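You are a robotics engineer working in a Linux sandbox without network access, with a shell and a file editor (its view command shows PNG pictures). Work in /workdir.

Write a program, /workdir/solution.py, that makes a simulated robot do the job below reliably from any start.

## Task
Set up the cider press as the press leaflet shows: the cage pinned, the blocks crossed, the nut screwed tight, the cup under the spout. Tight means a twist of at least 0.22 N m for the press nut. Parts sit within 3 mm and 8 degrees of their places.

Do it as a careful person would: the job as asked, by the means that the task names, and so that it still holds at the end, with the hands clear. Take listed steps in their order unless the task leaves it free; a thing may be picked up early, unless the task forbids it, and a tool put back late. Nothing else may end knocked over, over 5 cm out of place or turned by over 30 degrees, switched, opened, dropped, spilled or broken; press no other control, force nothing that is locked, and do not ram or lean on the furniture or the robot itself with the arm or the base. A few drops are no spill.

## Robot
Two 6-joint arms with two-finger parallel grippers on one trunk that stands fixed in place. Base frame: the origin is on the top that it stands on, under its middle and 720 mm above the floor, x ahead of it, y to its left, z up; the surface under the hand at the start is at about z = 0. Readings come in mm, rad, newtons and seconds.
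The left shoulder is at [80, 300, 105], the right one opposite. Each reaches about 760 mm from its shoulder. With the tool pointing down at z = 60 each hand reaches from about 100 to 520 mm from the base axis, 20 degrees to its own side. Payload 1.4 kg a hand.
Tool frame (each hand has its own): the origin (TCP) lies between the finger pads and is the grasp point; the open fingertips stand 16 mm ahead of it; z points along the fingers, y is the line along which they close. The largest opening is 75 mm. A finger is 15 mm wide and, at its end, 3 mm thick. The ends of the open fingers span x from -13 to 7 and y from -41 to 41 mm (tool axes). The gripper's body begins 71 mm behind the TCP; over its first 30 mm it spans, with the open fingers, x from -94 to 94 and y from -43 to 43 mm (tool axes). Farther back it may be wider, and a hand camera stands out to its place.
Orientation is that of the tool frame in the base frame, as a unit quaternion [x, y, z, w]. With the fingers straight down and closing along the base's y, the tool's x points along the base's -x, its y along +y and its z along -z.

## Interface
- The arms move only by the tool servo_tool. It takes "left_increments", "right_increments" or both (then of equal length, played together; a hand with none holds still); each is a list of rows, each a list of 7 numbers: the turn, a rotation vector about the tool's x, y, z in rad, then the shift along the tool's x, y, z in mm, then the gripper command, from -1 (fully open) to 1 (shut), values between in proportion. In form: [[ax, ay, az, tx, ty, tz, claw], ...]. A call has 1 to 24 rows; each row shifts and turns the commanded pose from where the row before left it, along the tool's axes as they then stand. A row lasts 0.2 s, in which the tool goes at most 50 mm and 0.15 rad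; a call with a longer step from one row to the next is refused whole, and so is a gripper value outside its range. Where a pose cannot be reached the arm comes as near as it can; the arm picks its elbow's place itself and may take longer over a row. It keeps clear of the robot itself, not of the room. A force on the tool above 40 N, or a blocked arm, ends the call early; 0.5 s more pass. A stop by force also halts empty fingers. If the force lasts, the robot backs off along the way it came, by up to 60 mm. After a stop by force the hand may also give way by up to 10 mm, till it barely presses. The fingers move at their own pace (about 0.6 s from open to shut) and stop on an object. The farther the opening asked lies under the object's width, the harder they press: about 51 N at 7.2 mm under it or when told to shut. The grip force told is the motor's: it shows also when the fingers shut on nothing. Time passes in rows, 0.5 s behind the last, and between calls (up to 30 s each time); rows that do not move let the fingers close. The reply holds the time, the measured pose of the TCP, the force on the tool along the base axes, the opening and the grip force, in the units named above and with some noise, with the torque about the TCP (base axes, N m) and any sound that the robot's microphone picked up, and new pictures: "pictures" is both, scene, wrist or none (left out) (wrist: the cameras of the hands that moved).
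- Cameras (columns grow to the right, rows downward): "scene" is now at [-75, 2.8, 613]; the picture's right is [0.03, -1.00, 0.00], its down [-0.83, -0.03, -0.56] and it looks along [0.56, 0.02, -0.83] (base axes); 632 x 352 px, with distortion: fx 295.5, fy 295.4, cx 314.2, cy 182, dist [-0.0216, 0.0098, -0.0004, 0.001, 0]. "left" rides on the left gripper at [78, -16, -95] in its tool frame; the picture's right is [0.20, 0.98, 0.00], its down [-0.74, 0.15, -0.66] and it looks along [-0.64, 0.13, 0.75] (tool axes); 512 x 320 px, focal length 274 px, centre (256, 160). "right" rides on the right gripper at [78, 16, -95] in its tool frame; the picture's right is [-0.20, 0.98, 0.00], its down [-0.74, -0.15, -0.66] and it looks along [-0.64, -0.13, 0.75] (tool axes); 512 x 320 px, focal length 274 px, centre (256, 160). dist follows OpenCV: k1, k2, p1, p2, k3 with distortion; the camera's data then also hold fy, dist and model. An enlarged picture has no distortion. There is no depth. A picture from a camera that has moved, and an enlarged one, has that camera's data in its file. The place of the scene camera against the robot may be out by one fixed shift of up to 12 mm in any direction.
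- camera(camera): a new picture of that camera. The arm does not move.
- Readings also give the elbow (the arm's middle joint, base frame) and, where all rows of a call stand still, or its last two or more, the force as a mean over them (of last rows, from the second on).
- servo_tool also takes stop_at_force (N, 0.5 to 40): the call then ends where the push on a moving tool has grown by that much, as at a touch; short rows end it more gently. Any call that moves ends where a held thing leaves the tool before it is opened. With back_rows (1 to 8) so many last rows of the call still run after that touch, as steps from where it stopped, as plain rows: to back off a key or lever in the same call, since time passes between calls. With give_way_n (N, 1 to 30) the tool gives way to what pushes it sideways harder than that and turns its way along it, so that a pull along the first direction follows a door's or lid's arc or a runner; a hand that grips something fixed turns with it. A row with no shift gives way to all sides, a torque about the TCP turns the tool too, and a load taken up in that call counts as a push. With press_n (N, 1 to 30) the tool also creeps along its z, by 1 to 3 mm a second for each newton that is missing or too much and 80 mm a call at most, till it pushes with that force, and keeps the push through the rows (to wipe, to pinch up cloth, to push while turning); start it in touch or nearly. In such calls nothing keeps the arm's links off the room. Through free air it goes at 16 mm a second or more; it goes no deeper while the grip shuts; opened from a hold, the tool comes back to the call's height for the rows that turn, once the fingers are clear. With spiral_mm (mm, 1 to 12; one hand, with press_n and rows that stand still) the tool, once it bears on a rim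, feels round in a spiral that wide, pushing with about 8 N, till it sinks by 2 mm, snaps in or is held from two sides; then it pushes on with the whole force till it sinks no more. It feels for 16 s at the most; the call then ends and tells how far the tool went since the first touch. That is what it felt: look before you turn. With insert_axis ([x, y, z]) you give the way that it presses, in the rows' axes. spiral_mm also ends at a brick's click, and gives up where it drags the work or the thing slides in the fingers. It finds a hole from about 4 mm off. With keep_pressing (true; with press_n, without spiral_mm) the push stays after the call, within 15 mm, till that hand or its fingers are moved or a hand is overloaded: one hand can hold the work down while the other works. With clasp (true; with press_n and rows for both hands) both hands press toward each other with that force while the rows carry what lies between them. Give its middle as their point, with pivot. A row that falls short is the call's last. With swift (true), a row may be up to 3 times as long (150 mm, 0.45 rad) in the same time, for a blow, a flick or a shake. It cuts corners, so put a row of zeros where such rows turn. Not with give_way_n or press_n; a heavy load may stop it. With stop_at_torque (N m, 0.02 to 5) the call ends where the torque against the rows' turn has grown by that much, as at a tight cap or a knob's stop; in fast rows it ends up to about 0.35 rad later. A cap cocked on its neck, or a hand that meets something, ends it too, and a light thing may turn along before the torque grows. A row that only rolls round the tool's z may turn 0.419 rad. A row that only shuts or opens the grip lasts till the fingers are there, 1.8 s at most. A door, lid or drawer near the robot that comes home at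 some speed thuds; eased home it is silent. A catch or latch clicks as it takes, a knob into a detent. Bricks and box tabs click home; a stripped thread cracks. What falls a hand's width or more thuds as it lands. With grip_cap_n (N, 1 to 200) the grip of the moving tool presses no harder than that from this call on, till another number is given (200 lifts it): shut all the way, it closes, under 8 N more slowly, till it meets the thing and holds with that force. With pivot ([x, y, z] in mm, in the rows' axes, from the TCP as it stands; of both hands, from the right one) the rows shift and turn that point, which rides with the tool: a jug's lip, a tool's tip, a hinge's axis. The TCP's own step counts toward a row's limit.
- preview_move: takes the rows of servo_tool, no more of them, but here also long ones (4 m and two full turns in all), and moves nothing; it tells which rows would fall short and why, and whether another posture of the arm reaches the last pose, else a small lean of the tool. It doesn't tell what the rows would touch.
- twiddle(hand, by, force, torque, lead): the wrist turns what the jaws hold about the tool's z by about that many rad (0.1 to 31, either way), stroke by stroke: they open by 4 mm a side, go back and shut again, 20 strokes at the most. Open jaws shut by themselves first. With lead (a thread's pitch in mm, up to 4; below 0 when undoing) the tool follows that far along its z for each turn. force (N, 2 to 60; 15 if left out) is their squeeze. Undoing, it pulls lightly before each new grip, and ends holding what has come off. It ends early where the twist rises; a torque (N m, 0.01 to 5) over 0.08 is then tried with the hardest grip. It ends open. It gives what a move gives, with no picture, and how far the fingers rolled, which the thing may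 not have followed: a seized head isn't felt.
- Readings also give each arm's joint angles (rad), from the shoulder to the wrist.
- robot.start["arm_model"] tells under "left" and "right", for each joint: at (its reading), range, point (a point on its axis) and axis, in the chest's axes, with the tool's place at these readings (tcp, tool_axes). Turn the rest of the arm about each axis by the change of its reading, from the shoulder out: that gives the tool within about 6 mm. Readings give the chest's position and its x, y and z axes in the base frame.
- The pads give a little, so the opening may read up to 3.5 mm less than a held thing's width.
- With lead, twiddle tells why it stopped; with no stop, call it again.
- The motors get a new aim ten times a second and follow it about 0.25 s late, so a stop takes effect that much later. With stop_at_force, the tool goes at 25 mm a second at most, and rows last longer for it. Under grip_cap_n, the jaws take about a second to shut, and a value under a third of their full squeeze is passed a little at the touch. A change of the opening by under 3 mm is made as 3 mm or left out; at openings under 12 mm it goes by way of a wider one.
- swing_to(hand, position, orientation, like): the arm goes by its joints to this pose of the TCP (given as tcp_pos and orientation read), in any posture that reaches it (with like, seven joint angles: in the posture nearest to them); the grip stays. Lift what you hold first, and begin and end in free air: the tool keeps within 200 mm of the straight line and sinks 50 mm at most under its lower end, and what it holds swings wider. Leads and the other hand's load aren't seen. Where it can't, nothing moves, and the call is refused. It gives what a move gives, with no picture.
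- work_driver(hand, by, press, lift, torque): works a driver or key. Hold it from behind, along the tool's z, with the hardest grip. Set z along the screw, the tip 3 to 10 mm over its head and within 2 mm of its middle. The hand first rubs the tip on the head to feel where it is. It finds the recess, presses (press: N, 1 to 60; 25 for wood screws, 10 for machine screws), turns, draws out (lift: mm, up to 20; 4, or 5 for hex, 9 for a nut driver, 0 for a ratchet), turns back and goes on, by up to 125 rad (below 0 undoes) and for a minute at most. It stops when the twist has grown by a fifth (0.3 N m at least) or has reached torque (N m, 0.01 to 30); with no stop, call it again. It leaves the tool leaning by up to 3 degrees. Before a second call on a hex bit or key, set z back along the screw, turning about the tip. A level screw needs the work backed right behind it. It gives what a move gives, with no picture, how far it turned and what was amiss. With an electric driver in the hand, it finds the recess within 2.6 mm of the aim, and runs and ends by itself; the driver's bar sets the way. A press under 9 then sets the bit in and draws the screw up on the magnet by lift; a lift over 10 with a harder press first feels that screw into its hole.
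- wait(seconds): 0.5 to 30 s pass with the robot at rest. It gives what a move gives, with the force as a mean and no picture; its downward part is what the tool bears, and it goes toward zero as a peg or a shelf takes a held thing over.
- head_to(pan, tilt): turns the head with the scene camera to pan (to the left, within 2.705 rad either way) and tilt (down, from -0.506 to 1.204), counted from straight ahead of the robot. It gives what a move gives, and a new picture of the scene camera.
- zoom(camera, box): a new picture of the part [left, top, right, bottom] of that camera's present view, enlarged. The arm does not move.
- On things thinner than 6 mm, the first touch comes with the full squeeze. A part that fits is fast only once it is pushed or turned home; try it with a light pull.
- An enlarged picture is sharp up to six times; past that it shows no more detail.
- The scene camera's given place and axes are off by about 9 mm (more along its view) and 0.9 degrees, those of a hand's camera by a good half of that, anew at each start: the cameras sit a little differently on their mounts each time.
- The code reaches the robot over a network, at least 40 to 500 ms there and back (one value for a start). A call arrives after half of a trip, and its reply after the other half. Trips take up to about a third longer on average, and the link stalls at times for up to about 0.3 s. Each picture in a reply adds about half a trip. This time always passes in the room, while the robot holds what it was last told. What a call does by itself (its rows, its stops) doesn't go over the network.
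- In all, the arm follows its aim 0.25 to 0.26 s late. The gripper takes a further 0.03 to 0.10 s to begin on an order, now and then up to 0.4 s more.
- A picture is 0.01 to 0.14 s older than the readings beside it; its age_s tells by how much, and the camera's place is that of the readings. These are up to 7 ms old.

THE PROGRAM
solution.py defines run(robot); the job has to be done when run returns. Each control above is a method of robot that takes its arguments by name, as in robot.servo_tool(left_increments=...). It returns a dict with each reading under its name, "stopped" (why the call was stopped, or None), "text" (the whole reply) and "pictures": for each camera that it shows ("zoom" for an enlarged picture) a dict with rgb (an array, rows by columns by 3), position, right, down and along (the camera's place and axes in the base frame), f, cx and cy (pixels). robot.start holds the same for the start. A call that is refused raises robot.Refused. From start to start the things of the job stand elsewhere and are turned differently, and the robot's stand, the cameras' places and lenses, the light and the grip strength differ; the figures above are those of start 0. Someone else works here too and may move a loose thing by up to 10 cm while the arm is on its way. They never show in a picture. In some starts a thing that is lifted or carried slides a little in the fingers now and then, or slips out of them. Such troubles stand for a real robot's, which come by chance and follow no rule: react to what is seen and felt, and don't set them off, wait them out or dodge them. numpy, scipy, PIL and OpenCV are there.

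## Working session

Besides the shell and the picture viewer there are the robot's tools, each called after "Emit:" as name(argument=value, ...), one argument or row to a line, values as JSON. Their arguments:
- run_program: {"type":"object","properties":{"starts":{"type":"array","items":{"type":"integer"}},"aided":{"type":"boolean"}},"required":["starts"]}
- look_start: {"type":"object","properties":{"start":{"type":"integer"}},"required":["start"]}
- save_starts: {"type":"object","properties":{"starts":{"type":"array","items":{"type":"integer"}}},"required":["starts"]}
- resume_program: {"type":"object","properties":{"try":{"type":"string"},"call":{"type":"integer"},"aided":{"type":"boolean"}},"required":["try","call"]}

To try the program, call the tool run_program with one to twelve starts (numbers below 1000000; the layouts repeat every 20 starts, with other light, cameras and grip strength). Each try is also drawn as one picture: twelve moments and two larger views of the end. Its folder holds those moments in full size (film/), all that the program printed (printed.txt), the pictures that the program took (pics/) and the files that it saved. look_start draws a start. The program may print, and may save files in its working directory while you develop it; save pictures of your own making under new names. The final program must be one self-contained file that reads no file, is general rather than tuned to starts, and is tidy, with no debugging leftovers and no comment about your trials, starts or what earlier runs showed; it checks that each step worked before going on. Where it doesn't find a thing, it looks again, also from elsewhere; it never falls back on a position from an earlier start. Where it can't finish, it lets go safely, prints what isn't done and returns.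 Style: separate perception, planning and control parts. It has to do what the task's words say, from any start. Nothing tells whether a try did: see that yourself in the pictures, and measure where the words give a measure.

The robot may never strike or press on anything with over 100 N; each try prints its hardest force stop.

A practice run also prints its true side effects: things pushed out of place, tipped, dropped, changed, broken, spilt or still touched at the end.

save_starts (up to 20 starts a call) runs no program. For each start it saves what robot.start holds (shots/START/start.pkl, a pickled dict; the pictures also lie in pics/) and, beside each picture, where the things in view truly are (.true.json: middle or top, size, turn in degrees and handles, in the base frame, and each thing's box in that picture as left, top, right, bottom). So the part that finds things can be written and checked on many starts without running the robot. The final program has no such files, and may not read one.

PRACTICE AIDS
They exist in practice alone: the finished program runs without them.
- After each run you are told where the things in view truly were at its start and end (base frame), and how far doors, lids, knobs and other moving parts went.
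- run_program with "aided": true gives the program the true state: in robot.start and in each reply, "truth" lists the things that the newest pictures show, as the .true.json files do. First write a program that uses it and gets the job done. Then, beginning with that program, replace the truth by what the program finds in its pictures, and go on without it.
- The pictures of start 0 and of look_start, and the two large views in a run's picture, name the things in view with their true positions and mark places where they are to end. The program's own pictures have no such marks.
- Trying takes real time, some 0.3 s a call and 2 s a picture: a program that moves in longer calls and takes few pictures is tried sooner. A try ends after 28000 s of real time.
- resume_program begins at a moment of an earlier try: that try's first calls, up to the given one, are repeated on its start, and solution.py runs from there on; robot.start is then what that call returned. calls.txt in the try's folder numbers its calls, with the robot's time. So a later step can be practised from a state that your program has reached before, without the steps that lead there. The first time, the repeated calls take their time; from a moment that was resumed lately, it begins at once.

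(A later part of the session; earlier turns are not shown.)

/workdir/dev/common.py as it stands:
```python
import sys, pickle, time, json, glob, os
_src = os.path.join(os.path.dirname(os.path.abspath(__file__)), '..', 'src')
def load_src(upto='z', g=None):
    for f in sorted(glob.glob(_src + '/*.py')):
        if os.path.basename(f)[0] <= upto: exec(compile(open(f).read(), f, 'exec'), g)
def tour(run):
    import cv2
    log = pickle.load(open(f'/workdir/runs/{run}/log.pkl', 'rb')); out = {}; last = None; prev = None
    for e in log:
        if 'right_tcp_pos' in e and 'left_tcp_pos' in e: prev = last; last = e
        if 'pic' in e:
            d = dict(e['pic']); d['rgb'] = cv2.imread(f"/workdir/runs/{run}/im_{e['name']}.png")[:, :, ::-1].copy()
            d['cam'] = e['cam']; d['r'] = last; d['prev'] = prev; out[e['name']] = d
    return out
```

Emit:
run_program(
  starts=[80,81,82,84,85,86,89,92,94,97,98,99],
  aided=true,
)

```text
start 80: the program ran to its end; ended at 946 s after 694 calls; force stops 0; side effects: none; picture: runs/020_start80/film.png
truly, at the start (base frame, mm): low-eyed cage half middle [358.0, 504.0, 49.0], turned -34.0 degrees; high-eyed cage half middle [301.0, 314.0, 53.0], turned -89.0 degrees; locking pin middle [188.0, 216.0, 45.0], turned -89.0 degrees; half-moon lid middle [153.0, -481.0, 26.0], turned 26.0 degrees; locking pin middle [243.0, 217.0, 45.0], turned -89.0 degrees; half-moon lid middle [327.0, -427.0, 26.0], turned -88.0 degrees; pressing block middle [409.0, -103.0, 11.0], turned 102.0 degrees; pressing block middle [223.0, -289.0, 21.0], turned -88.0 degrees; pressing block middle [275.0, -288.0, 21.0], turned -88.0 degrees; pressing block middle [327.0, -286.0, 21.0], turned -88.0 degrees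; thrust plate middle [396.0, -284.0, 23.0], turned 2.0 degrees; thrust washer middle [133.0, 113.0, 5.0], turned 117.0 degrees; tasting cup middle [504.0, 74.0, 19.0], turned -32.0 degrees; press nut middle [482.0, -119.0, 13.0], turned -110.0 degrees; cage board middle [281.0, 328.0, 22.0], turned -89.0 degrees; press leaflet middle [545.0, -390.0, 133.0], turned -90.0 degrees
truly, at the end (base frame, mm): low-eyed cage half middle [242.0, -71.0, 93.0], turned -90.0 degrees; high-eyed cage half middle [242.0, -137.0, 93.0], turned -90.0 degrees; locking pin middle [328.0, -105.0, 120.0], turned -149.0 degrees; half-moon lid middle [210.0, -104.0, 124.0], turned 90.0 degrees; locking pin middle [156.0, -104.0, 120.0], turned -165.0 degrees; half-moon lid middle [274.0, -105.0, 123.0], turned -90.0 degrees; pressing block middle [274.0, -106.0, 153.0], turned 90.0 degrees; pressing block middle [242.0, -73.0, 131.0], turned -180.0 degrees; pressing block middle [242.0, -136.0, 131.0], turned 180.0 degrees; pressing block middle [209.0, -105.0, 153.0], turned -91.0 degrees; thrust plate middle [243.0, -105.0, 170.0], turned -91.0 degrees; thrust washer middle [243.0, -105.0, 181.0], turned 43.0 degrees; tasting cup middle [103.0, -104.0, 19.0], turned -150.0 degrees; press nut middle [242.0, -105.0, 199.0], turned -168.0 degrees; press leaflet middle [545.0, -390.0, 133.0], turned -90.0 degrees; cage board middle [281.0, 328.0, 22.0], turned -89.0 degrees
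The press is set up.

start 81: the program ran to its end; ended at 928 s after 749 calls; force stops 0; side effects: none; picture: runs/020_start81/film.png
truly, at the start (base frame, mm): low-eyed cage half middle [314.0, 427.0, 52.0], turned -64.0 degrees; high-eyed cage half middle [355.0, 259.0, 53.0], turned -88.0 degrees; locking pin middle [244.0, 159.0, 45.0], turned -88.0 degrees; half-moon lid middle [286.0, -493.0, 26.0], turned -87.0 degrees; locking pin middle [299.0, 161.0, 45.0], turned -88.0 degrees; half-moon lid middle [381.0, -488.0, 26.0], turned -87.0 degrees; pressing block middle [176.0, -449.0, 17.0], turned -141.0 degrees; pressing block middle [274.0, -352.0, 21.0], turned -87.0 degrees; pressing block middle [326.0, -349.0, 21.0], turned -87.0 degrees; pressing block middle [378.0, -346.0, 21.0], turned -87.0 degrees; thrust plate middle [447.0, -343.0, 23.0], turned 3.0 degrees; thrust washer middle [161.0, 85.0, 5.0], turned -124.0 degrees; tasting cup middle [430.0, 134.0, 29.0], turned -21.0 degrees; press nut middle [549.0, -174.0, 13.0], turned 91.0 degrees; cage board middle [335.0, 272.0, 22.0], turned -88.0 degrees; cider press middle [280.0, -155.0, 104.0], turned -90.0 degrees
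truly, at the end (base frame, mm): low-eyed cage half middle [292.0, -122.0, 93.0], turned -90.0 degrees; high-eyed cage half middle [292.0, -189.0, 93.0], turned -90.0 degrees; locking pin middle [379.0, -155.0, 120.0], turned -131.0 degrees; half-moon lid middle [260.0, -156.0, 123.0], turned 90.0 degrees; locking pin middle [205.0, -155.0, 120.0], turned -119.0 degrees; half-moon lid middle [324.0, -155.0, 123.0], turned -90.0 degrees; pressing block middle [259.0, -155.0, 153.0], turned 90.0 degrees; pressing block middle [293.0, -187.0, 131.0], turned 0.0 degrees; pressing block middle [291.0, -121.0, 131.0], turned 1.0 degrees; pressing block middle [324.0, -154.0, 153.0], turned -90.0 degrees; thrust plate middle [293.0, -154.0, 170.0], turned 90.0 degrees; thrust washer middle [293.0, -155.0, 181.0], turned 177.0 degrees; tasting cup middle [153.0, -154.0, 19.0], turned -50.0 degrees; press nut middle [292.0, -155.0, 199.0], turned 171.0 degrees; cider press middle [280.0, -155.0, 104.0], turned -90.0 degrees; cage board middle [335.0, 272.0, 22.0], turned -88.0 degrees
The press is set up.

start 82: the program ran to its end; ended at 1103 s after 889 calls; force stops 0; side effects: none; picture: runs/020_start82/film.png
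truly, at the start (base frame, mm): low-eyed cage half middle [408.0, 371.0, 53.0], turned 91.0 degrees; high-eyed cage half middle [367.0, 253.0, 53.0], turned -85.0 degrees; locking pin middle [260.0, 148.0, 45.0], turned -85.0 degrees; half-moon lid middle [249.0, -528.0, 26.0], turned -153.0 degrees; locking pin middle [315.0, 152.0, 45.0], turned -85.0 degrees; half-moon lid middle [386.0, -469.0, 26.0], turned -88.0 degrees; pressing block middle [230.0, -334.0, 21.0], turned -88.0 degrees; pressing block middle [463.0, -170.0, 11.0], turned 80.0 degrees; pressing block middle [334.0, -330.0, 21.0], turned -88.0 degrees; pressing block middle [386.0, -328.0, 21.0], turned -88.0 degrees; thrust plate middle [569.0, -169.0, 6.0], turned -74.0 degrees; thrust washer middle [254.0, 371.0, 15.0], turned -173.0 degrees; tasting cup middle [530.0, 14.0, 19.0], turned -16.0 degrees; press nut middle [465.0, -460.0, 23.0], turned -88.0 degrees; cage board middle [346.0, 265.0, 22.0], turned -85.0 degrees; block board middle [348.0, -415.0, 9.0], turned -88.0 degrees
truly, at the end (base frame, mm): low-eyed cage half middle [292.0, -122.0, 93.0], turned -90.0 degrees; high-eyed cage half middle [292.0, -189.0, 93.0], turned -90.0 degrees; locking pin middle [378.0, -155.0, 120.0], turned -131.0 degrees; half-moon lid middle [324.0, -155.0, 123.0], turned -90.0 degrees; locking pin middle [206.0, -155.0, 120.0], turned -117.0 degrees; half-moon lid middle [260.0, -156.0, 123.0], turned 90.0 degrees; pressing block middle [323.0, -156.0, 153.0], turned -90.0 degrees; pressing block middle [291.0, -123.0, 131.0], turned 0.0 degrees; pressing block middle [260.0, -155.0, 153.0], turned -90.0 degrees; pressing block middle [292.0, -188.0, 131.0], turned -1.0 degrees; thrust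 plate middle [292.0, -156.0, 170.0], turned -90.0 degrees; thrust washer middle [292.0, -156.0, 181.0], turned 63.0 degrees; tasting cup middle [151.0, -154.0, 19.0], turned -31.0 degrees; press nut middle [292.0, -155.0, 199.0], turned -14.0 degrees; cider press middle [280.0, -155.0, 104.0], turned -90.0 degrees; cage board middle [346.0, 265.0, 22.0], turned -85.0 degrees
Trouble: the washer does not go into its place.
The press is set up.

start 84: the program ran to its end; ended at 897 s after 728 calls; force stops 0; side effects: none; picture: runs/020_start84/film.png
truly, at the start (base frame, mm): low-eyed cage half middle [288.0, 425.0, 53.0], turned -81.0 degrees; high-eyed cage half middle [360.0, 254.0, 53.0], turned -92.0 degrees; locking pin middle [242.0, 162.0, 45.0], turned -92.0 degrees; half-moon lid middle [230.0, -507.0, 26.0], turned 117.0 degrees; locking pin middle [297.0, 160.0, 45.0], turned -92.0 degrees; half-moon lid middle [375.0, -476.0, 26.0], turned -90.0 degrees; pressing block middle [203.0, -379.0, 21.0], turned -79.0 degrees; pressing block middle [277.0, -335.0, 21.0], turned -90.0 degrees; pressing block middle [329.0, -335.0, 21.0], turned -90.0 degrees; pressing block middle [381.0, -336.0, 21.0], turned -90.0 degrees; thrust plate middle [450.0, -336.0, 23.0], turned 0.0 degrees; thrust washer middle [517.0, 144.0, 5.0], turned 104.0 degrees; tasting cup middle [494.0, -8.0, 19.0], turned 1.0 degrees; press nut middle [454.0, -471.0, 23.0], turned -90.0 degrees; cage board middle [341.0, 268.0, 22.0], turned -92.0 degrees; block board middle [339.0, -420.0, 9.0], turned -90.0 degrees
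truly, at the end (base frame, mm): low-eyed cage half middle [292.0, -121.0, 93.0], turned -91.0 degrees; high-eyed cage half middle [292.0, -188.0, 93.0], turned -90.0 degrees; locking pin middle [378.0, -155.0, 120.0], turned -138.0 degrees; half-moon lid middle [260.0, -155.0, 124.0], turned 91.0 degrees; locking pin middle [206.0, -154.0, 120.0], turned -121.0 degrees; half-moon lid middle [324.0, -155.0, 123.0], turned -90.0 degrees; pressing block middle [290.0, -124.0, 131.0], turned -1.0 degrees; pressing block middle [292.0, -187.0, 131.0], turned 0.0 degrees; pressing block middle [323.0, -156.0, 153.0], turned -90.0 degrees; pressing block middle [260.0, -155.0, 153.0], turned -90.0 degrees; thrust plate middle [292.0, -155.0, 170.0], turned 90.0 degrees; thrust washer middle [293.0, -156.0, 181.0], turned 75.0 degrees; tasting cup middle [153.0, -156.0, 19.0], turned 7.0 degrees; press nut middle [292.0, -155.0, 199.0], turned -7.0 degrees; cider press middle [280.0, -155.0, 104.0], turned -90.0 degrees; cage board middle [341.0, 268.0, 22.0], turned -92.0 degrees
Trouble: the high-eyed half slipped out of the fingers.
The press is set up.

start 85: the program ran to its end; ended at 805 s after 665 calls; force stops 0; side effects: none; picture: runs/020_start85/film.png
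truly, at the start (base frame, mm): low-eyed cage half middle [327.0, 444.0, 50.0], turned 124.0 degrees; high-eyed cage half middle [372.0, 255.0, 53.0], turned -92.0 degrees; locking pin middle [254.0, 162.0, 45.0], turned -92.0 degrees; half-moon lid middle [208.0, -451.0, 24.0], turned 178.0 degrees; locking pin middle [309.0, 160.0, 45.0], turned -92.0 degrees; half-moon lid middle [392.0, -462.0, 26.0], turned -90.0 degrees; pressing block middle [405.0, -582.0, 11.0], turned -173.0 degrees; pressing block middle [237.0, -302.0, 21.0], turned 173.0 degrees; pressing block middle [345.0, -321.0, 21.0], turned -90.0 degrees; pressing block middle [397.0, -321.0, 21.0], turned -90.0 degrees; thrust plate middle [466.0, -321.0, 23.0], turned 0.0 degrees; thrust washer middle [179.0, 271.0, 5.0], turned 107.0 degrees; tasting cup middle [554.0, 108.0, 19.0], turned 111.0 degrees; press nut middle [491.0, -164.0, 13.0], turned -74.0 degrees; cage board middle [352.0, 269.0, 22.0], turned -92.0 degrees; block board middle [356.0, -406.0, 9.0], turned -90.0 degrees
truly, at the end (base frame, mm): low-eyed cage half middle [293.0, -121.0, 93.0], turned -90.0 degrees; high-eyed cage half middle [293.0, -188.0, 93.0], turned -90.0 degrees; locking pin middle [379.0, -155.0, 120.0], turned -138.0 degrees; half-moon lid middle [324.0, -155.0, 124.0], turned -90.0 degrees; locking pin middle [206.0, -155.0, 120.0], turned -135.0 degrees; half-moon lid middle [260.0, -155.0, 124.0], turned 91.0 degrees; pressing block middle [405.0, -582.0, 11.0], turned -173.0 degrees; pressing block middle [291.0, -123.0, 131.0], turned 179.0 degrees; pressing block middle [322.0, -155.0, 153.0], turned -90.0 degrees; pressing block middle [292.0, -187.0, 131.0], turned 0.0 degrees; thrust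 plate middle [466.0, -321.0, 23.0], turned 0.0 degrees; thrust washer middle [179.0, 271.0, 5.0], turned 107.0 degrees; tasting cup middle [554.0, 108.0, 19.0], turned 111.0 degrees; press nut middle [491.0, -164.0, 13.0], turned -74.0 degrees; cider press middle [280.0, -155.0, 104.0], turned -90.0 degrees; cage board middle [352.0, 269.0, 22.0], turned -92.0 degrees
Trouble: the block is not where it was.
Trouble: no block is found within reach.
Trouble: no block is found within reach.
Trouble: no block is found within reach.
Trouble: no block is found within reach.
Trouble: no block is found within reach.
Trouble: no block is found within reach.
Trouble: no block is found within reach.
Not done: the near upper block, the thrust plate, the washer, the press nut, the cup.

start 86: the program ran to its end; ended at 1082 s after 682 calls; force stops 0; side effects: none; picture: runs/020_start86/film.png
truly, at the start (base frame, mm): low-eyed cage half middle [345.0, 411.0, 53.0], turned -99.0 degrees; high-eyed cage half middle [327.0, 295.0, 53.0], turned -99.0 degrees; locking pin middle [198.0, 218.0, 45.0], turned -99.0 degrees; half-moon lid middle [204.0, -490.0, 26.0], turned -27.0 degrees; locking pin middle [252.0, 210.0, 45.0], turned -99.0 degrees; half-moon lid middle [345.0, -462.0, 26.0], turned 33.0 degrees; pressing block middle [201.0, -326.0, 20.0], turned 138.0 degrees; pressing block middle [287.0, -303.0, 21.0], turned -92.0 degrees; pressing block middle [339.0, -304.0, 21.0], turned -92.0 degrees; pressing block middle [391.0, -306.0, 21.0], turned -92.0 degrees; thrust plate middle [478.0, -78.0, 6.0], turned -178.0 degrees; thrust washer middle [495.0, 89.0, 5.0], turned -152.0 degrees; tasting cup middle [131.0, 170.0, 19.0], turned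 155.0 degrees; press nut middle [461.0, -443.0, 23.0], turned -92.0 degrees; cage board middle [309.0, 312.0, 22.0], turned -99.0 degrees; block board middle [348.0, -389.0, 9.0], turned -92.0 degrees
truly, at the end (base frame, mm): low-eyed cage half middle [293.0, -73.0, 93.0], turned -90.0 degrees; high-eyed cage half middle [293.0, -140.0, 93.0], turned -90.0 degrees; locking pin middle [379.0, -106.0, 120.0], turned -144.0 degrees; half-moon lid middle [260.0, -107.0, 124.0], turned 90.0 degrees; locking pin middle [206.0, -107.0, 120.0], turned -174.0 degrees; half-moon lid middle [324.0, -106.0, 123.0], turned -90.0 degrees; pressing block middle [323.0, -105.0, 153.0], turned 91.0 degrees; pressing block middle [260.0, -105.0, 153.0], turned -90.0 degrees; pressing block middle [292.0, -139.0, 131.0], turned 179.0 degrees; pressing block middle [292.0, -73.0, 131.0], turned 180.0 degrees; thrust plate middle [292.0, -106.0, 170.0], turned 91.0 degrees; thrust washer middle [292.0, -105.0, 181.0], turned -178.0 degrees; tasting cup middle [153.0, -105.0, 19.0], turned -45.0 degrees; press nut middle [292.0, -105.0, 199.0], turned -13.0 degrees; cider press middle [280.0, -105.0, 104.0], turned -90.0 degrees; press leaflet middle [595.0, -390.0, 133.0], turned -90.0 degrees
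The press is set up.

start 89: the program ran to its end; ended at 893 s after 737 calls; force stops 0; side effects: none; picture: runs/020_start89/film.png
truly, at the start (base frame, mm): low-eyed cage half middle [387.0, 423.0, 49.0], turned -123.0 degrees; high-eyed cage half middle [371.0, 259.0, 53.0], turned -91.0 degrees; locking pin middle [254.0, 165.0, 45.0], turned -91.0 degrees; half-moon lid middle [194.0, -464.0, 23.0], turned -114.0 degrees; locking pin middle [309.0, 164.0, 45.0], turned -91.0 degrees; half-moon lid middle [392.0, -462.0, 26.0], turned -90.0 degrees; pressing block middle [199.0, -331.0, 17.0], turned -69.0 degrees; pressing block middle [293.0, -321.0, 21.0], turned -90.0 degrees; pressing block middle [345.0, -321.0, 21.0], turned -90.0 degrees; pressing block middle [397.0, -321.0, 21.0], turned -90.0 degrees; thrust plate middle [466.0, -321.0, 23.0], turned 0.0 degrees; thrust washer middle [518.0, 26.0, 5.0], turned -1.0 degrees; tasting cup middle [489.0, -129.0, 19.0], turned -131.0 degrees; press nut middle [471.0, -456.0, 23.0], turned -90.0 degrees; cage board middle [352.0, 273.0, 22.0], turned -91.0 degrees; block board middle [356.0, -406.0, 9.0], turned -90.0 degrees
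truly, at the end (base frame, mm): low-eyed cage half middle [292.0, -122.0, 93.0], turned -90.0 degrees; high-eyed cage half middle [292.0, -189.0, 93.0], turned -90.0 degrees; locking pin middle [379.0, -155.0, 120.0], turned -149.0 degrees; half-moon lid middle [260.0, -156.0, 124.0], turned 90.0 degrees; locking pin middle [206.0, -155.0, 120.0], turned -137.0 degrees; half-moon lid middle [324.0, -155.0, 123.0], turned -90.0 degrees; pressing block middle [292.0, -123.0, 131.0], turned -1.0 degrees; pressing block middle [323.0, -156.0, 153.0], turned -91.0 degrees; pressing block middle [260.0, -155.0, 153.0], turned -90.0 degrees; pressing block middle [292.0, -187.0, 131.0], turned -1.0 degrees; thrust plate middle [293.0, -155.0, 170.0], turned 90.0 degrees; thrust washer middle [293.0, -155.0, 181.0], turned -6.0 degrees; tasting cup middle [152.0, -154.0, 19.0], turned -134.0 degrees; press nut middle [292.0, -155.0, 199.0], turned -15.0 degrees; cider press middle [280.0, -155.0, 104.0], turned -90.0 degrees; cage board middle [351.0, 273.0, 22.0], turned -91.0 degrees
Trouble: the washer slipped out of the fingers.
The press is set up.

start 92: the program ran to its end; ended at 577 s after 501 calls; force stops 0; side effects: none; picture: runs/020_start92/film.png
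truly, at the start (base frame, mm): low-eyed cage half middle [471.0, 433.0, 49.0], turned 5.0 degrees; high-eyed cage half middle [365.0, 257.0, 53.0], turned -90.0 degrees; locking pin middle [250.0, 160.0, 45.0], turned -90.0 degrees; half-moon lid middle [213.0, -477.0, 26.0], turned 76.0 degrees; locking pin middle [305.0, 160.0, 45.0], turned -90.0 degrees; half-moon lid middle [389.0, -465.0, 26.0], turned -91.0 degrees; pressing block middle [209.0, -330.0, 20.0], turned 20.0 degrees; pressing block middle [291.0, -323.0, 21.0], turned -91.0 degrees; pressing block middle [343.0, -324.0, 21.0], turned -91.0 degrees; pressing block middle [395.0, -324.0, 21.0], turned -91.0 degrees; thrust plate middle [506.0, -151.0, 6.0], turned -118.0 degrees; thrust washer middle [229.0, 313.0, 15.0], turned 87.0 degrees; tasting cup middle [181.0, 159.0, 19.0], turned 125.0 degrees; press nut middle [451.0, -485.0, 23.0], turned -91.0 degrees; cage board middle [345.0, 270.0, 22.0], turned -90.0 degrees; block board middle [353.0, -409.0, 9.0], turned -91.0 degrees
truly, at the end (base frame, mm): low-eyed cage half middle [292.0, -122.0, 93.0], turned -90.0 degrees; high-eyed cage half middle [292.0, -189.0, 93.0], turned -90.0 degrees; locking pin middle [378.0, -155.0, 120.0], turned -149.0 degrees; half-moon lid middle [323.0, -155.0, 124.0], turned -90.0 degrees; locking pin middle [206.0, -155.0, 120.0], turned -135.0 degrees; half-moon lid middle [260.0, -156.0, 124.0], turned 89.0 degrees; pressing block middle [163.0, -273.0, 11.0], turned 18.0 degrees; pressing block middle [323.0, -155.0, 153.0], turned -90.0 degrees; pressing block middle [292.0, -188.0, 131.0], turned 179.0 degrees; pressing block middle [292.0, -123.0, 131.0], turned 179.0 degrees; thrust plate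 middle [506.0, -151.0, 6.0], turned -118.0 degrees; thrust washer middle [229.0, 313.0, 15.0], turned 87.0 degrees; tasting cup middle [181.0, 159.0, 19.0], turned 125.0 degrees; press nut middle [451.0, -485.0, 23.0], turned -91.0 degrees; cider press middle [280.0, -155.0, 104.0], turned -90.0 degrees; cage board middle [345.0, 270.0, 22.0], turned -90.0 degrees
Trouble: the block is not where it was.
Trouble: no block is found within reach.
Trouble: no block is found within reach.
Trouble: no block is found within reach.
Trouble: no block is found within reach.
Trouble: no block is found within reach.
Trouble: no block is found within reach.
Not done: the near upper block, the thrust plate, the washer, the press nut, the cup.

start 94: the program ran to its end; ended at 1148 s after 804 calls; force stops 0; side effects: none; picture: runs/020_start94/film.png
truly, at the start (base frame, mm): low-eyed cage half middle [353.0, 473.0, 47.0], turned -52.0 degrees; high-eyed cage half middle [365.0, 257.0, 53.0], turned -90.0 degrees; locking pin middle [250.0, 160.0, 45.0], turned -90.0 degrees; half-moon lid middle [234.0, -456.0, 26.0], turned -140.0 degrees; locking pin middle [305.0, 160.0, 45.0], turned -90.0 degrees; half-moon lid middle [377.0, -476.0, 26.0], turned -89.0 degrees; pressing block middle [201.0, -342.0, 21.0], turned -18.0 degrees; pressing block middle [275.0, -325.0, 21.0], turned -84.0 degrees; pressing block middle [329.0, -336.0, 21.0], turned -89.0 degrees; pressing block middle [381.0, -335.0, 21.0], turned -89.0 degrees; thrust plate middle [570.0, -149.0, 6.0], turned -25.0 degrees; thrust washer middle [224.0, 314.0, 15.0], turned -152.0 degrees; tasting cup middle [529.0, 73.0, 19.0], turned 142.0 degrees; press nut middle [456.0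, -470.0, 23.0], turned -89.0 degrees; cage board middle [345.0, 270.0, 22.0], turned -90.0 degrees; block board middle [340.0, -421.0, 9.0], turned -89.0 degrees
truly, at the end (base frame, mm): low-eyed cage half middle [292.0, -122.0, 93.0], turned -90.0 degrees; high-eyed cage half middle [291.0, -189.0, 93.0], turned -90.0 degrees; locking pin middle [378.0, -155.0, 120.0], turned -150.0 degrees; half-moon lid middle [324.0, -155.0, 124.0], turned -90.0 degrees; locking pin middle [206.0, -155.0, 120.0], turned -136.0 degrees; half-moon lid middle [260.0, -156.0, 123.0], turned 89.0 degrees; pressing block middle [260.0, -155.0, 153.0], turned -90.0 degrees; pressing block middle [324.0, -156.0, 153.0], turned -90.0 degrees; pressing block middle [292.0, -188.0, 131.0], turned -2.0 degrees; pressing block middle [292.0, -123.0, 131.0], turned -1.0 degrees; thrust plate middle [293.0, -155.0, 170.0], turned -90.0 degrees; thrust washer middle [292.0, -156.0, 181.0], turned -151.0 degrees; tasting cup middle [151.0, -155.0, 19.0], turned 146.0 degrees; press nut middle [292.0, -155.0, 199.0], turned -13.0 degrees; cider press middle [280.0, -155.0, 104.0], turned -90.0 degrees; cage board middle [345.0, 270.0, 22.0], turned -90.0 degrees
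Trouble: the nut is not where it was.
The press is set up.

start 97: the program ran to its end; ended at 1392 s after 901 calls; force stops 0; side effects: none; picture: runs/020_start97/film.png
truly, at the start (base frame, mm): low-eyed cage half middle [403.0, 463.0, 49.0], turned -136.0 degrees; high-eyed cage half middle [373.0, 270.0, 53.0], turned -92.0 degrees; locking pin middle [255.0, 177.0, 45.0], turned -92.0 degrees; half-moon lid middle [173.0, -485.0, 22.0], turned 179.0 degrees; locking pin middle [310.0, 175.0, 45.0], turned -92.0 degrees; half-moon lid middle [334.0, -484.0, 26.0], turned 83.0 degrees; pressing block middle [223.0, -336.0, 21.0], turned -88.0 degrees; pressing block middle [275.0, -335.0, 21.0], turned -88.0 degrees; pressing block middle [327.0, -333.0, 21.0], turned -88.0 degrees; pressing block middle [379.0, -332.0, 21.0], turned -88.0 degrees; thrust plate middle [448.0, -329.0, 23.0], turned 2.0 degrees; thrust washer middle [441.0, 18.0, 5.0], turned 58.0 degrees; tasting cup middle [162.0, 129.0, 19.0], turned 85.0 degrees; press nut middle [457.0, -464.0, 23.0], turned -88.0 degrees; cage board middle [354.0, 284.0, 22.0], turned -92.0 degrees; block board middle [341.0, -418.0, 9.0], turned -88.0 degrees
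truly, at the end (base frame, mm): low-eyed cage half middle [293.0, -122.0, 93.0], turned -90.0 degrees; high-eyed cage half middle [293.0, -188.0, 93.0], turned -90.0 degrees; locking pin middle [379.0, -155.0, 120.0], turned -122.0 degrees; half-moon lid middle [261.0, -157.0, 124.0], turned 90.0 degrees; locking pin middle [206.0, -155.0, 120.0], turned -136.0 degrees; half-moon lid middle [325.0, -156.0, 123.0], turned -90.0 degrees; pressing block middle [292.0, -124.0, 131.0], turned -1.0 degrees; pressing block middle [324.0, -156.0, 153.0], turned -91.0 degrees; pressing block middle [260.0, -155.0, 153.0], turned -90.0 degrees; pressing block middle [292.0, -188.0, 131.0], turned 0.0 degrees; thrust plate middle [293.0, -156.0, 170.0], turned 89.0 degrees; thrust washer middle [293.0, -155.0, 181.0], turned 56.0 degrees; tasting cup middle [151.0, -155.0, 19.0], turned -111.0 degrees; press nut middle [292.0, -155.0, 199.0], turned -12.0 degrees; cider press middle [280.0, -155.0, 104.0], turned -90.0 degrees; cage board middle [354.0, 284.0, 22.0], turned -92.0 degrees
The press is set up.

start 98: the program ran to its end; ended at 1058 s after 770 calls; force stops 0; side effects: none; picture: runs/020_start98/film.png
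truly, at the start (base frame, mm): low-eyed cage half middle [414.0, 409.0, 49.0], turned -47.0 degrees; high-eyed cage half middle [369.0, 254.0, 53.0], turned -94.0 degrees; locking pin middle [247.0, 166.0, 45.0], turned -94.0 degrees; half-moon lid middle [240.0, -506.0, 26.0], turned -13.0 degrees; locking pin middle [302.0, 162.0, 45.0], turned -94.0 degrees; half-moon lid middle [392.0, -462.0, 26.0], turned -90.0 degrees; pressing block middle [187.0, -388.0, 11.0], turned 83.0 degrees; pressing block middle [293.0, -321.0, 21.0], turned -90.0 degrees; pressing block middle [345.0, -321.0, 21.0], turned -90.0 degrees; pressing block middle [397.0, -321.0, 21.0], turned -90.0 degrees; thrust plate middle [466.0, -321.0, 23.0], turned 0.0 degrees; thrust washer middle [586.0, 23.0, 5.0], turned -12.0 degrees; tasting cup middle [465.0, -96.0, 19.0], turned 158.0 degrees; press nut middle [471.0, -456.0, 23.0], turned -90.0 degrees; cage board middle [350.0, 269.0, 22.0], turned -94.0 degrees; block board middle [356.0, -406.0, 9.0], turned -90.0 degrees
truly, at the end (base frame, mm): low-eyed cage half middle [292.0, -121.0, 93.0], turned -90.0 degrees; high-eyed cage half middle [292.0, -188.0, 93.0], turned -90.0 degrees; locking pin middle [378.0, -155.0, 120.0], turned -155.0 degrees; half-moon lid middle [261.0, -155.0, 124.0], turned 90.0 degrees; locking pin middle [206.0, -155.0, 120.0], turned -139.0 degrees; half-moon lid middle [324.0, -155.0, 123.0], turned -90.0 degrees; pressing block middle [291.0, -122.0, 131.0], turned 179.0 degrees; pressing block middle [324.0, -155.0, 153.0], turned -90.0 degrees; pressing block middle [260.0, -154.0, 153.0], turned -90.0 degrees; pressing block middle [291.0, -186.0, 131.0], turned 1.0 degrees; thrust plate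 middle [293.0, -155.0, 170.0], turned 90.0 degrees; thrust washer middle [291.0, -156.0, 181.0], turned 33.0 degrees; tasting cup middle [152.0, -155.0, 19.0], turned 8.0 degrees; press nut middle [292.0, -155.0, 199.0], turned -15.0 degrees; cider press middle [280.0, -155.0, 104.0], turned -90.0 degrees; cage board middle [350.0, 269.0, 22.0], turned -94.0 degrees
Trouble: the block slipped out of the fingers.
The press is set up.

start 99: the program ran to its end; ended at 1729 s after 852 calls; force stops 0; side effects: none; picture: runs/020_start99/film.png
truly, at the start (base frame, mm): low-eyed cage half middle [441.0, 432.0, 49.0], turned -5.0 degrees; high-eyed cage half middle [336.0, 256.0, 53.0], turned -92.0 degrees; locking pin middle [217.0, 163.0, 45.0], turned -92.0 degrees; half-moon lid middle [262.0, -489.0, 26.0], turned -99.0 degrees; locking pin middle [272.0, 161.0, 45.0], turned -92.0 degrees; half-moon lid middle [356.0, -504.0, 26.0], turned -99.0 degrees; pressing block middle [168.0, -435.0, 17.0], turned 102.0 degrees; pressing block middle [220.0, -335.0, 21.0], turned -165.0 degrees; pressing block middle [332.0, -357.0, 21.0], turned -99.0 degrees; pressing block middle [383.0, -365.0, 21.0], turned -99.0 degrees; thrust plate middle [538.0, -144.0, 6.0], turned -73.0 degrees; thrust washer middle [287.0, 393.0, 15.0], turned 79.0 degrees; tasting cup middle [512.0, 199.0, 19.0], turned -163.0 degrees; press nut middle [434.0, -511.0, 23.0], turned -99.0 degrees; cage board middle [317.0, 270.0, 22.0], turned -92.0 degrees; cider press middle [280.0, -155.0, 104.0], turned -90.0 degrees
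truly, at the end (base frame, mm): low-eyed cage half middle [293.0, -122.0, 93.0], turned -90.0 degrees; high-eyed cage half middle [293.0, -189.0, 93.0], turned -90.0 degrees; locking pin middle [379.0, -155.0, 120.0], turned -152.0 degrees; half-moon lid middle [260.0, -155.0, 123.0], turned 90.0 degrees; locking pin middle [206.0, -156.0, 120.0], turned -123.0 degrees; half-moon lid middle [324.0, -155.0, 123.0], turned -90.0 degrees; pressing block middle [260.0, -156.0, 153.0], turned 90.0 degrees; pressing block middle [324.0, -155.0, 153.0], turned 90.0 degrees; pressing block middle [291.0, -187.0, 131.0], turned 0.0 degrees; pressing block middle [291.0, -123.0, 131.0], turned -2.0 degrees; thrust plate middle [292.0, -156.0, 170.0], turned -90.0 degrees; thrust washer middle [292.0, -155.0, 181.0], turned -14.0 degrees; tasting cup middle [512.0, 199.0, 19.0], turned -163.0 degrees; press nut middle [487.0, -463.0, 20.0], turned -92.0 degrees; cider press middle [280.0, -155.0, 104.0], turned -90.0 degrees; cage board middle [317.0, 270.0, 22.0], turned -92.0 degrees
Trouble: the low-eyed half slipped out of the fingers.
Trouble: the nut slipped out of the fingers.
Trouble: no nut is found within reach.
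Trouble: the nut is not where it was.
Trouble: no nut is found within reach.
Trouble: the nut is not where it was.
Trouble: the nut is not where it was.
Trouble: no nut is found within reach.
Not done: the press nut, the cup.
```

```bash
cd /workdir && cp -r src tmp/src_020 && cd dev && export OMP_NUM_THREADS=1 && for r in 85 92 99; do echo "== $r"; python3 show.py 020_start$r | tail -n +8 | cut -c1-330 | grep -n "!\|nut" | head -12; done; cat state.py | head -40; cat look.py | head -5
```

```text
== 85
3:416>do right lower block 416>take block right 3.5 via 421!take block is not where it was 421>recover 
6:512>do near upper block 512>look_again block 512>look_for block 521!do no block is found within reach 521>recover 
7:531>do near upper block 531>look_again block 531>look_for block 540!do no block is found within reach 540>recover  550>look_again block 550>look_for block
8:559>do near upper block 559>look_again block 559>look_for block 569!do no block is found within reach 569>recover 
9:579>do near upper block 579>look_again block 579>look_for block 588!do no block is found within reach 588>recover  598>look_again block 598>look_for block
10:607>do near upper block 607>look_again block 607>look_for block 617!do no block is found within reach 617>recover 
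11:627>do near upper block 627>look_again block 627>look_for block 636!do no block is found within reach 636>recover 
12:646>do near upper block 646>look_again block 646>look_for block 655!do no block is found within reach 655>recover  665>leave 
== 92
4:382>do near upper block 382>take block right 4.5 via 387!take block is not where it was 387>recover 
5:397>do near upper block 397>look_again block 397>look_for block 404!do no block is found within reach 404>recover  412>look_again block 412>look_for block
6:419>do near upper block 419>look_again block 419>look_for block 426!do no block is found within reach 426>recover 
7:434>do near upper block 434>look_again block 434>look_for block 441!do no block is found within reach 441>recover  449>look_again block 449>look_for block
8:456>do near upper block 456>look_again block 456>look_for block 463!do no block is found within reach 463>recover 
9:471>do near upper block 471>look_again block 471>look_for block 478!do no block is found within reach 478>recover 
10:486>do near upper block 486>look_again block 486>look_for block 493!do no block is found within reach 493>recover  501>leave 
== 99
8:547>do press nut 547>take nut right 0.3 556>lower  557!lower nut slipped out of fingers 557>recover 
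9:568>do press nut 568>look_again nut 568>look_for nut 606!do no nut is found within reach 606>recover  616>look_again nut 616>look_for nut
10:653>do press nut 653>take nut right 5.3 via 656!take nut is not where it was 656>recover 
11:666>do press nut 666>look_again nut 666>look_for nut 705!do no nut is found within reach 705>recover  715>look_again nut 715>look_for nut
12:740>do press nut 740>take nut right 4.6 via 743!take nut is not where it was 743>recover 
13:753>do press nut 753>look_again nut 753>look_for nut 791>take nut right 2.5 via 794!take nut is not where it was 794>recover 
14:804>do press nut 804>look_again nut 804>look_for nut 842!do no nut is found within reach 842>recover  852>leave 
"""state(run, call): the job's estimate at a logged moment, on the kinematic stand-in"""
import sys; sys.path.insert(0,'/workdir/dev')
exec(open('/workdir/dev/fake.py').read().split("if __name__")[0])
def state(run,call):
    LOG,EV=pickle.load(open(f'/workdir/runs/{run}/log.pkl','rb')); sid=int(run.split('start')[1])%20
    R,J=setup(sid); W=J.world; W.things=[]
    ops=[e for e in EV if e['tag']=='op' and e['call']<=call]; e=ops[-1]
    for n,T,h,lost,fitted,tn,fallen in e['after']:
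        t=W.add(BY[n],T); t.lost,t.fitted,t.turns=lost,fitted,tn
    for h in SIDE:
        if 'joints' in e: W.filter.value[h,'joints']=e['joints'][h]; W.filter.value[h,'foot']=e['feet'][h] if 'feet' in e else np.eye(4); continue
        A,b=[],[]
        for o in ops[-120:]:
            r=next(c[2] for c in LOG[o['call']::-1] if h+'_tcp_pos' in c[2]); q=inverse(h,read_pose(r,h)); q2=inverse(h,o['tools'][h])
            if q is not None and q2 is not None: A.append(error_basis(q)); b.append(q2-q)
        A=np.vstack(A); b=np.hstack(b); W.filter.value[h,'joints']=np.linalg.solve(A.T@A+0.3*np.eye(15),A.T@b)
    for h in SIDE: R.T[h]=forward(h,PARK); W.arm_at(h,R.T[h],PARK)
    W.filter.cov*=1e-4
    return R,J,LOG,EV
"""look.py RUN calls..: montage of pictures with the LOGGED estimate drawn in (fast). SC, COLS, MOST env; a call 'sN' shows the survey ending at N"""
from perc import *
run=sys.argv[1]; R=Replay(run); ims=[]
for a in sys.argv[2:]:
    i=int(a.lstrip('s')); c,d=list(R.reply(i)['pictures'].items())[0]
```

```bash
cd /workdir && cat src/f_watch.py
```

```text
# ======================================================================================
# Perception: taking pictures, following known things and finding missing ones
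# ======================================================================================

TABLE = ((40, -580), (660, 580))
SPOTS = np.array([[x, y, 15.0] for x in range(100, 600, 40) for y in range(-540, 541, 40)])
MODEL_ERROR = {LEAFLET: 3.0, CAGE_BOARD: 1.2, BLOCK_BOARD: 2.5, CUP: 0.4}
GOOD_MATCH = 0.42
LIKELY_FIND, FAIR_FIND, GOOD_FIND, SURE_FIND = 0.48, 0.56, 0.64, 0.7


class Watcher:
    def __init__(self, robot, world):
        self.robot, self.world = robot, world
        self.scene = robot.start["pictures"]["scene"]
        self.unseen, self.fallen = SPOTS, set()

    # ---- pictures

    def aim_head(self):
        self.scene = self.robot.head_to(pan=0.0, tilt=1.0)["pictures"]["scene"]

    def zoom(self, middle, half_width):
        height, width = self.scene["rgb"].shape[:2]
        half = np.array([1, height / width]) * min(half_width, width / 2)
        middle = np.clip(middle, half, [width, height] - half)
        return self.robot.zoom(camera="scene", box=[float(v) for v in (*(middle - half), *(middle + half))])["pictures"]["zoom"]

    def scene_picture(self, point, radius):
        """An enlarged view of a ball round a point."""
        view = Picture(self.scene, "scene")
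        middle, depth = view.project(self.world.eye(view), point)
        return Picture(self.zoom(middle, max(1.8 * radius * view.f / depth, view.width / 12)), "scene")

    def table_picture(self):
        height, width = self.scene["rgb"].shape[:2]
        middle, f = np.array([width, height]) / 2, self.scene["f"]
        spots = [(u * wide, v) for v, wide in ((-0.3, 0.85), (0.13, 1)) for u in (-0.68, 0.68, 0)]
        return merged_picture([self.zoom(middle, width / 2)] + [self.zoom(middle + f * np.array(s), 0.44 * f) for s in spots])

    def hand_picture(self, hand):
        picture = Picture(self.robot.camera(camera=hand)["pictures"][hand], hand)
        self.world.take_picture(picture)
        return picture

    def robot_blockers(self, picture):
        world, own = self.world, picture.camera
        if own == "scene":
            return [(world.robot_solids(), 2 + max(world.doubt(hand) for hand in SIDE) / 2)]
        return [(fingers_shape(world.gap[own]).solids.at(world.tool(own)), 1.5),
                (world.robot_solids([hand for hand in SIDE if hand != own]), 6)]

    # ---- following known things

    def calibrate(self, picture):
        """The fingers in a hand's own picture tell how the camera sits on the hand."""
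        world, hand = self.world, picture.camera
        eye, tool = world.eye(picture), world.tool(hand)
        terms = [((hand, "mount"), -adjoint(inv(tool) @ eye))]
        fit = Fit(fingers_shape(world.gap[hand]), tool, picture, eye, world.filter.spread(terms) + variances(0.3, 0.002))
        if fit.match > GOOD_MATCH:
            world.measure(terms, fit, picture, 0.3)

    def anchor(self, picture):
        """The arms' feet in the head's picture tell how that camera stands to the arms."""
        world, eye = self.world, self.world.eye(picture)
        terms = [(key, -J) for key, J in world.eye_terms(picture)]
        fit = Fit(FEET, np.eye(4), picture, eye, world.filter.spread(terms), self.robot_blockers(picture))
        if fit.match > GOOD_MATCH:
            world.measure(terms, fit, picture, 0.6)

    def observe(self, picture, focus=(), most=5):
        """Corrects the estimate by a picture. Returns the things that it clearly shows; marks those that it lacks."""
        world, robot = self.world, self.robot_blockers(picture)
        eye, size = world.eye(picture), {}
        for thing in (thing for thing in world.things if not thing.lost):
            pixels, depth = picture.project(eye, apply(world.pose(thing), thing.shape.skin[::5]))
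            inside = pixels[picture.holds(pixels) & (depth > 20)]
            if len(inside) > 2 and thing.kind is not LEAFLET:
                size[thing] = np.ptp(inside, axis=0).sum() / (4 if thing.kind in BOARDS else 1)
        others = sorted((thing for thing in size if thing not in focus and size[thing] > 45), key=lambda t: -size[t])
        chosen = others[:max(most - len(focus), 2)] + [thing for thing in focus if thing in size]
        self.register(picture, [thing for thing in size if not thing.hand], robot)
        for thing in sorted(chosen, key=lambda t: (t in focus and not t.fitted, -size[t])):
            thing.shown = self.follow(thing, picture, robot + self.neighbours(thing, size), thing in focus)
        return [thing for thing in chosen if thing.shown]

    def neighbours(self, thing, things):
        return [(Solids.joined([self.world.solids(t) for t in things if t is not thing and not t.lost] + [STAND]), -0.3)]

    def register(self, picture, things, blockers):
        """Where the eye's place is still in doubt, all things in view are first matched as one."""
        world, eye = self.world, self.world.eye(picture)
        if not things:
            return
        anchor = min(things, key=lambda thing: norm(world.centre(thing) - apply(eye, [0, 0, 200])))
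        T, terms = world.pose(anchor), world.seen_terms(anchor, picture)
        cov = world.filter.spread(terms)
        if np.trace(about(-anchor.shape.centre, cov)[:3, :3]) > 7 ** 2:
            group = Group([(thing.shape, inv(T) @ world.pose(thing)) for thing in things])
            fit = Fit(group, T, picture, eye, cov, blockers)
            if fit.match > 0.25:
                world.measure(terms, fit, picture, 1.5)

    def leeways(self, thing, picture):
        """How far off a part may be sought, as (shift, turn). A held one is not where other things' edges would mislead."""
        if not thing.hand:
            return [(4, None)]
        hemmed = self.world.solids(thing).gap_to(self.neighbours(thing, self.world.things)[0][0], 8) < 6
        return [] if hemmed or (picture.camera == "scene" and thing.shown) else [(3, 0.12), (8, 0.3)]

    def follow(self, thing, picture, blockers, closely):
        """Fits one thing; one that is watched closely is also sought a little way off. Tells whether it shows."""
        world = self.world
        if thing.kind in PARTS:
            world.loosen(thing, 0.15)
        T, eye, terms = world.pose(thing), world.eye(picture), world.seen_terms(thing, picture)
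        cov = world.filter.spread(terms) + world.slack(thing, 0.5)
        fit = Fit(thing.shape, T, picture, eye, cov, blockers)
        samples = fit.samples
        if len(samples) < 16:
            return False
        share = len(samples) / samples.in_view * samples.framed
        for wider in self.leeways(thing, picture) if closely and thing.kind in PARTS and share > 0.2 else ():
            if fit.match < 0.62:
                again = Fit(thing.shape, T, picture, eye, cov + world.slack(thing, *wider), blockers)
                if again.match > max(fit.match + 0.1 + 0.05 * thing.fitted, 0.5):
                    thing.seated = False
                    world.loosen(thing, *wider)
                    fit = again
        if thing.kind.colour and not (thing.hand or thing.fitted or thing.kind.colour(*fit.samples.tint(picture))):
            fit.match *= 0.65
        thing.share = share
        if share > 0.3 and fit.match < 0.25:
            thing.misses += 1
            if thing.kind in PARTS and not (thing.hand or thing.turns):
                thing.lost |= share > 0.4 and (fit.match < 0.15 or not thing.fitted)
        if fit.match < GOOD_MATCH - 0.08 * (thing.kind not in PARTS) or (not closely and len(samples) < 30 and share < 0.6):
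            return False
        world.measure(terms, fit, picture, MODEL_ERROR.get(thing.kind, 0.25))
        thing.misses = 0
        if closely and share > 0.65:
            self.count_staves(thing, picture, blockers)
        return True

    def count_staves(self, thing, picture, blockers):
        """A cage half looks much the same when it is turned by a stave; its eyes tell which is right."""
        if thing.kind in HALVES and picture.camera == "scene":
            world, T, eye = self.world, self.world.pose(thing), self.world.eye(picture)
            fits = [Fit(thing.shape, T @ pose(R=rz(n * np.pi / 9)), picture, eye, world.slack(thing, 1.5), blockers, shifts=False)
                    for n in (0, 1, -1)]
            scores = [fit.match + 0.2 * mark_shows(thing.kind, fit.pose, picture, eye, blockers) for fit in fits]
            if max(scores) > scores[0] + 0.05:
                world.turn_frame(thing, inv(T) @ fits[np.argmax(scores)].pose)
                world.loosen(thing, 1.5)

    def look(self, hand, focus=()):
        return self.observe(self.hand_picture(hand), focus)

    def zoom_on(self, point, radius, focus=()):
        return self.observe(self.scene_picture(point, radius), focus)

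    def sees(self, hand, thing):
        """Tells whether a hand's camera shows a thing where it is believed to be. If the arm's place is well known,
        the head's camera may stand in."""
        return thing in self.look(hand, [thing]) or (
            self.world.doubt(hand) < 2.5 and thing in self.zoom_on(self.world.centre(thing), thing.shape.radius + 25, [thing]))

    def inspect(self, hand, thing, landmarks=()):
        """Looks at a thing from two sides, with a hand and with the head. Tells whether either shows it."""
        focus = [*landmarks, thing]
        return thing in self.look(hand, focus) + self.zoom_on(self.world.centre(thing), thing.shape.radius + 25, focus)

    def find_turn(self, thing, pictures):
        """Finds how a thing with two folds has been turned about its axis. A picture counts by how much of it it shows."""
        world, T, cov = self.world, self.world.pose(thing), variances([1.5, 1.5, 2], [0.02, 0.02, 0.12])
        fits, votes = [], []
        for picture in pictures:
            blockers = self.robot_blockers(picture) + self.neighbours(thing, world.things)
            fits.append([Fit(thing.shape, T @ pose(R=rz(a)), picture, world.eye(picture), cov, blockers, shifts=False)
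                         for a in np.arange(16) * np.pi / 16])
            scores, shares = np.array([(fit.score, fit.seen * fit.samples.framed) for fit in fits[-1]]).T
            votes.append((scores - np.average(scores, weights=shares + 1e-6)) * shares)
        angle = np.sum(votes, axis=0).argmax()
        best = fits[np.argmax(votes, axis=0)[angle]][angle]
        if best.match > GOOD_MATCH and best.seen * best.samples.framed > 0.3:
            world.turn_frame(thing, pose(R=rz(heading(inv(T) @ best.pose))))
            world.loosen(thing, 0.2, [0, 0, 0.06])

    # ---- finding missing things

    def missing(self):
        return [kind for kind in KINDS if sum(not thing.doubted for thing in self.world.of_kind(kind)) < kind.count]

    def survey(self):
        """Checks all known things in a picture of the whole table and searches it for the others."""
        world, picture = self.world, self.table_picture()
        if not world.things:
            self.anchor(picture)
        world.things = [thing for thing in world.things if thing.fitted or not thing.lost]
        for thing in world.things:
            thing.lost, thing.share = False, 0.0
        shown = self.observe(picture, world.things)
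        gone = [thing for thing in world.of_kind(*PARTS) if thing.lost or (thing.share > 0.4 and not thing.fitted)]
        gone += [press for press in world.of_kind(PRESS) if press.misses > 2]
        gone = [thing for thing in gone if not (thing in shown or thing.hand)]
        self.fallen |= {thing.kind for thing in gone if thing.fitted}
        world.things = [thing for thing in world.things if thing not in gone]
        self.unseen = SPOTS
        self.search(picture, TABLE)

    def search_fall(self, point):
        """Looks round a place over which something has fallen; by the press it may lie on top of other things."""
        by_press = any(norm((self.world.pose(press)[:3, 3] - point)[:2]) < 170 for press in self.world.of_kind(PRESS))
        self.search(self.scene_picture(point * [1, 1, 0] + 50 * UP, 140), (point[:2] - 150, point[:2] + 150),
                    (0, 50, 110, 155) if by_press else (0,))

    def search(self, picture, box, floors=(0,)):
        world, eye, robot = self.world, self.world.eye(picture), self.robot_blockers(picture)
        known = [STAND] + [world.solids(thing) for thing in world.things if thing.kind not in BOARDS]
        box = np.clip(box, *TABLE)
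        finder = Finder(picture, eye, box, robot + [(solids, -0.3) for solids in known], floors)
        found = []
        for kinds, least, tilted in ((KINDS[:-2], GOOD_FIND, False), (KINDS, LIKELY_FIND, True)):
            for kind in kinds:
                while kind in self.missing() and (thing := self.find(finder, kind, least, tilted)):
                    found.append(thing)
        for thing in sorted(found, key=lambda t: t.kind in PARTS):
            if len(floors) == 1 or all(norm((world.centre(thing) - world.pose(p)[:3, 3])[:2]) > 110 for p in world.of_kind(PRESS)):
                world.rest(thing)
        spots = self.unseen
        covered = ~picture.holds(picture.project(eye, spots)[0], 25) | ((spots[:, :2] < box[0]) | (spots[:, :2] > box[1])).any(1)
        for solids, margin in finder.blockers:
            covered |= solids.hide(spots, eye[:3, 3], margin + 10)
        taken = Solids.joined([STAND] + [world.solids(thing) for thing in world.of_kind(PRESS, LEAFLET)]).top_under(spots) > 0
        self.unseen = spots[covered & ~taken]

    def find(self, finder, kind, least, tilted):
        """Adds one more thing of a kind if the picture has one; if all are there, in place of a doubted one."""
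        world, picture, known = self.world, finder.picture, self.world.of_kind(kind)
        fit = finder.best(kind, [world.centre(thing) for thing in known], tilted or kind in self.fallen, kind in self.fallen)
        rival = min(known, key=lambda thing: (not thing.doubted, thing.evidence)) if len(known) == kind.count else None
        if fit.evidence < least or (rival and fit.evidence < max(rival.evidence + 0.05, FAIR_FIND)):
            return None
        if rival:
            world.things.remove(rival)
        if kind in HALVES and not world.of_kind(*HALVES):
            kind = max(HALVES, key=lambda half: finder.mark(half, fit.pose))
        thing = world.add(kind, world.eye(picture) @ inv(finder.eye) @ fit.pose)
        thing.evidence, thing.doubted = fit.evidence, kind in PARTS and fit.evidence < FAIR_FIND
        fit.drive = fit.drive - fit.information @ fit.twist
        world.measure(world.seen_terms(thing, picture), fit, picture, MODEL_ERROR.get(kind, 0.25))
        self.count_staves(thing, picture, finder.blockers)
        if kind not in BOARDS:
            finder.explain(kind.shape.solids.at(finder.eye @ inv(world.eye(picture)) @ world.pose(thing)))
        return thing
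```

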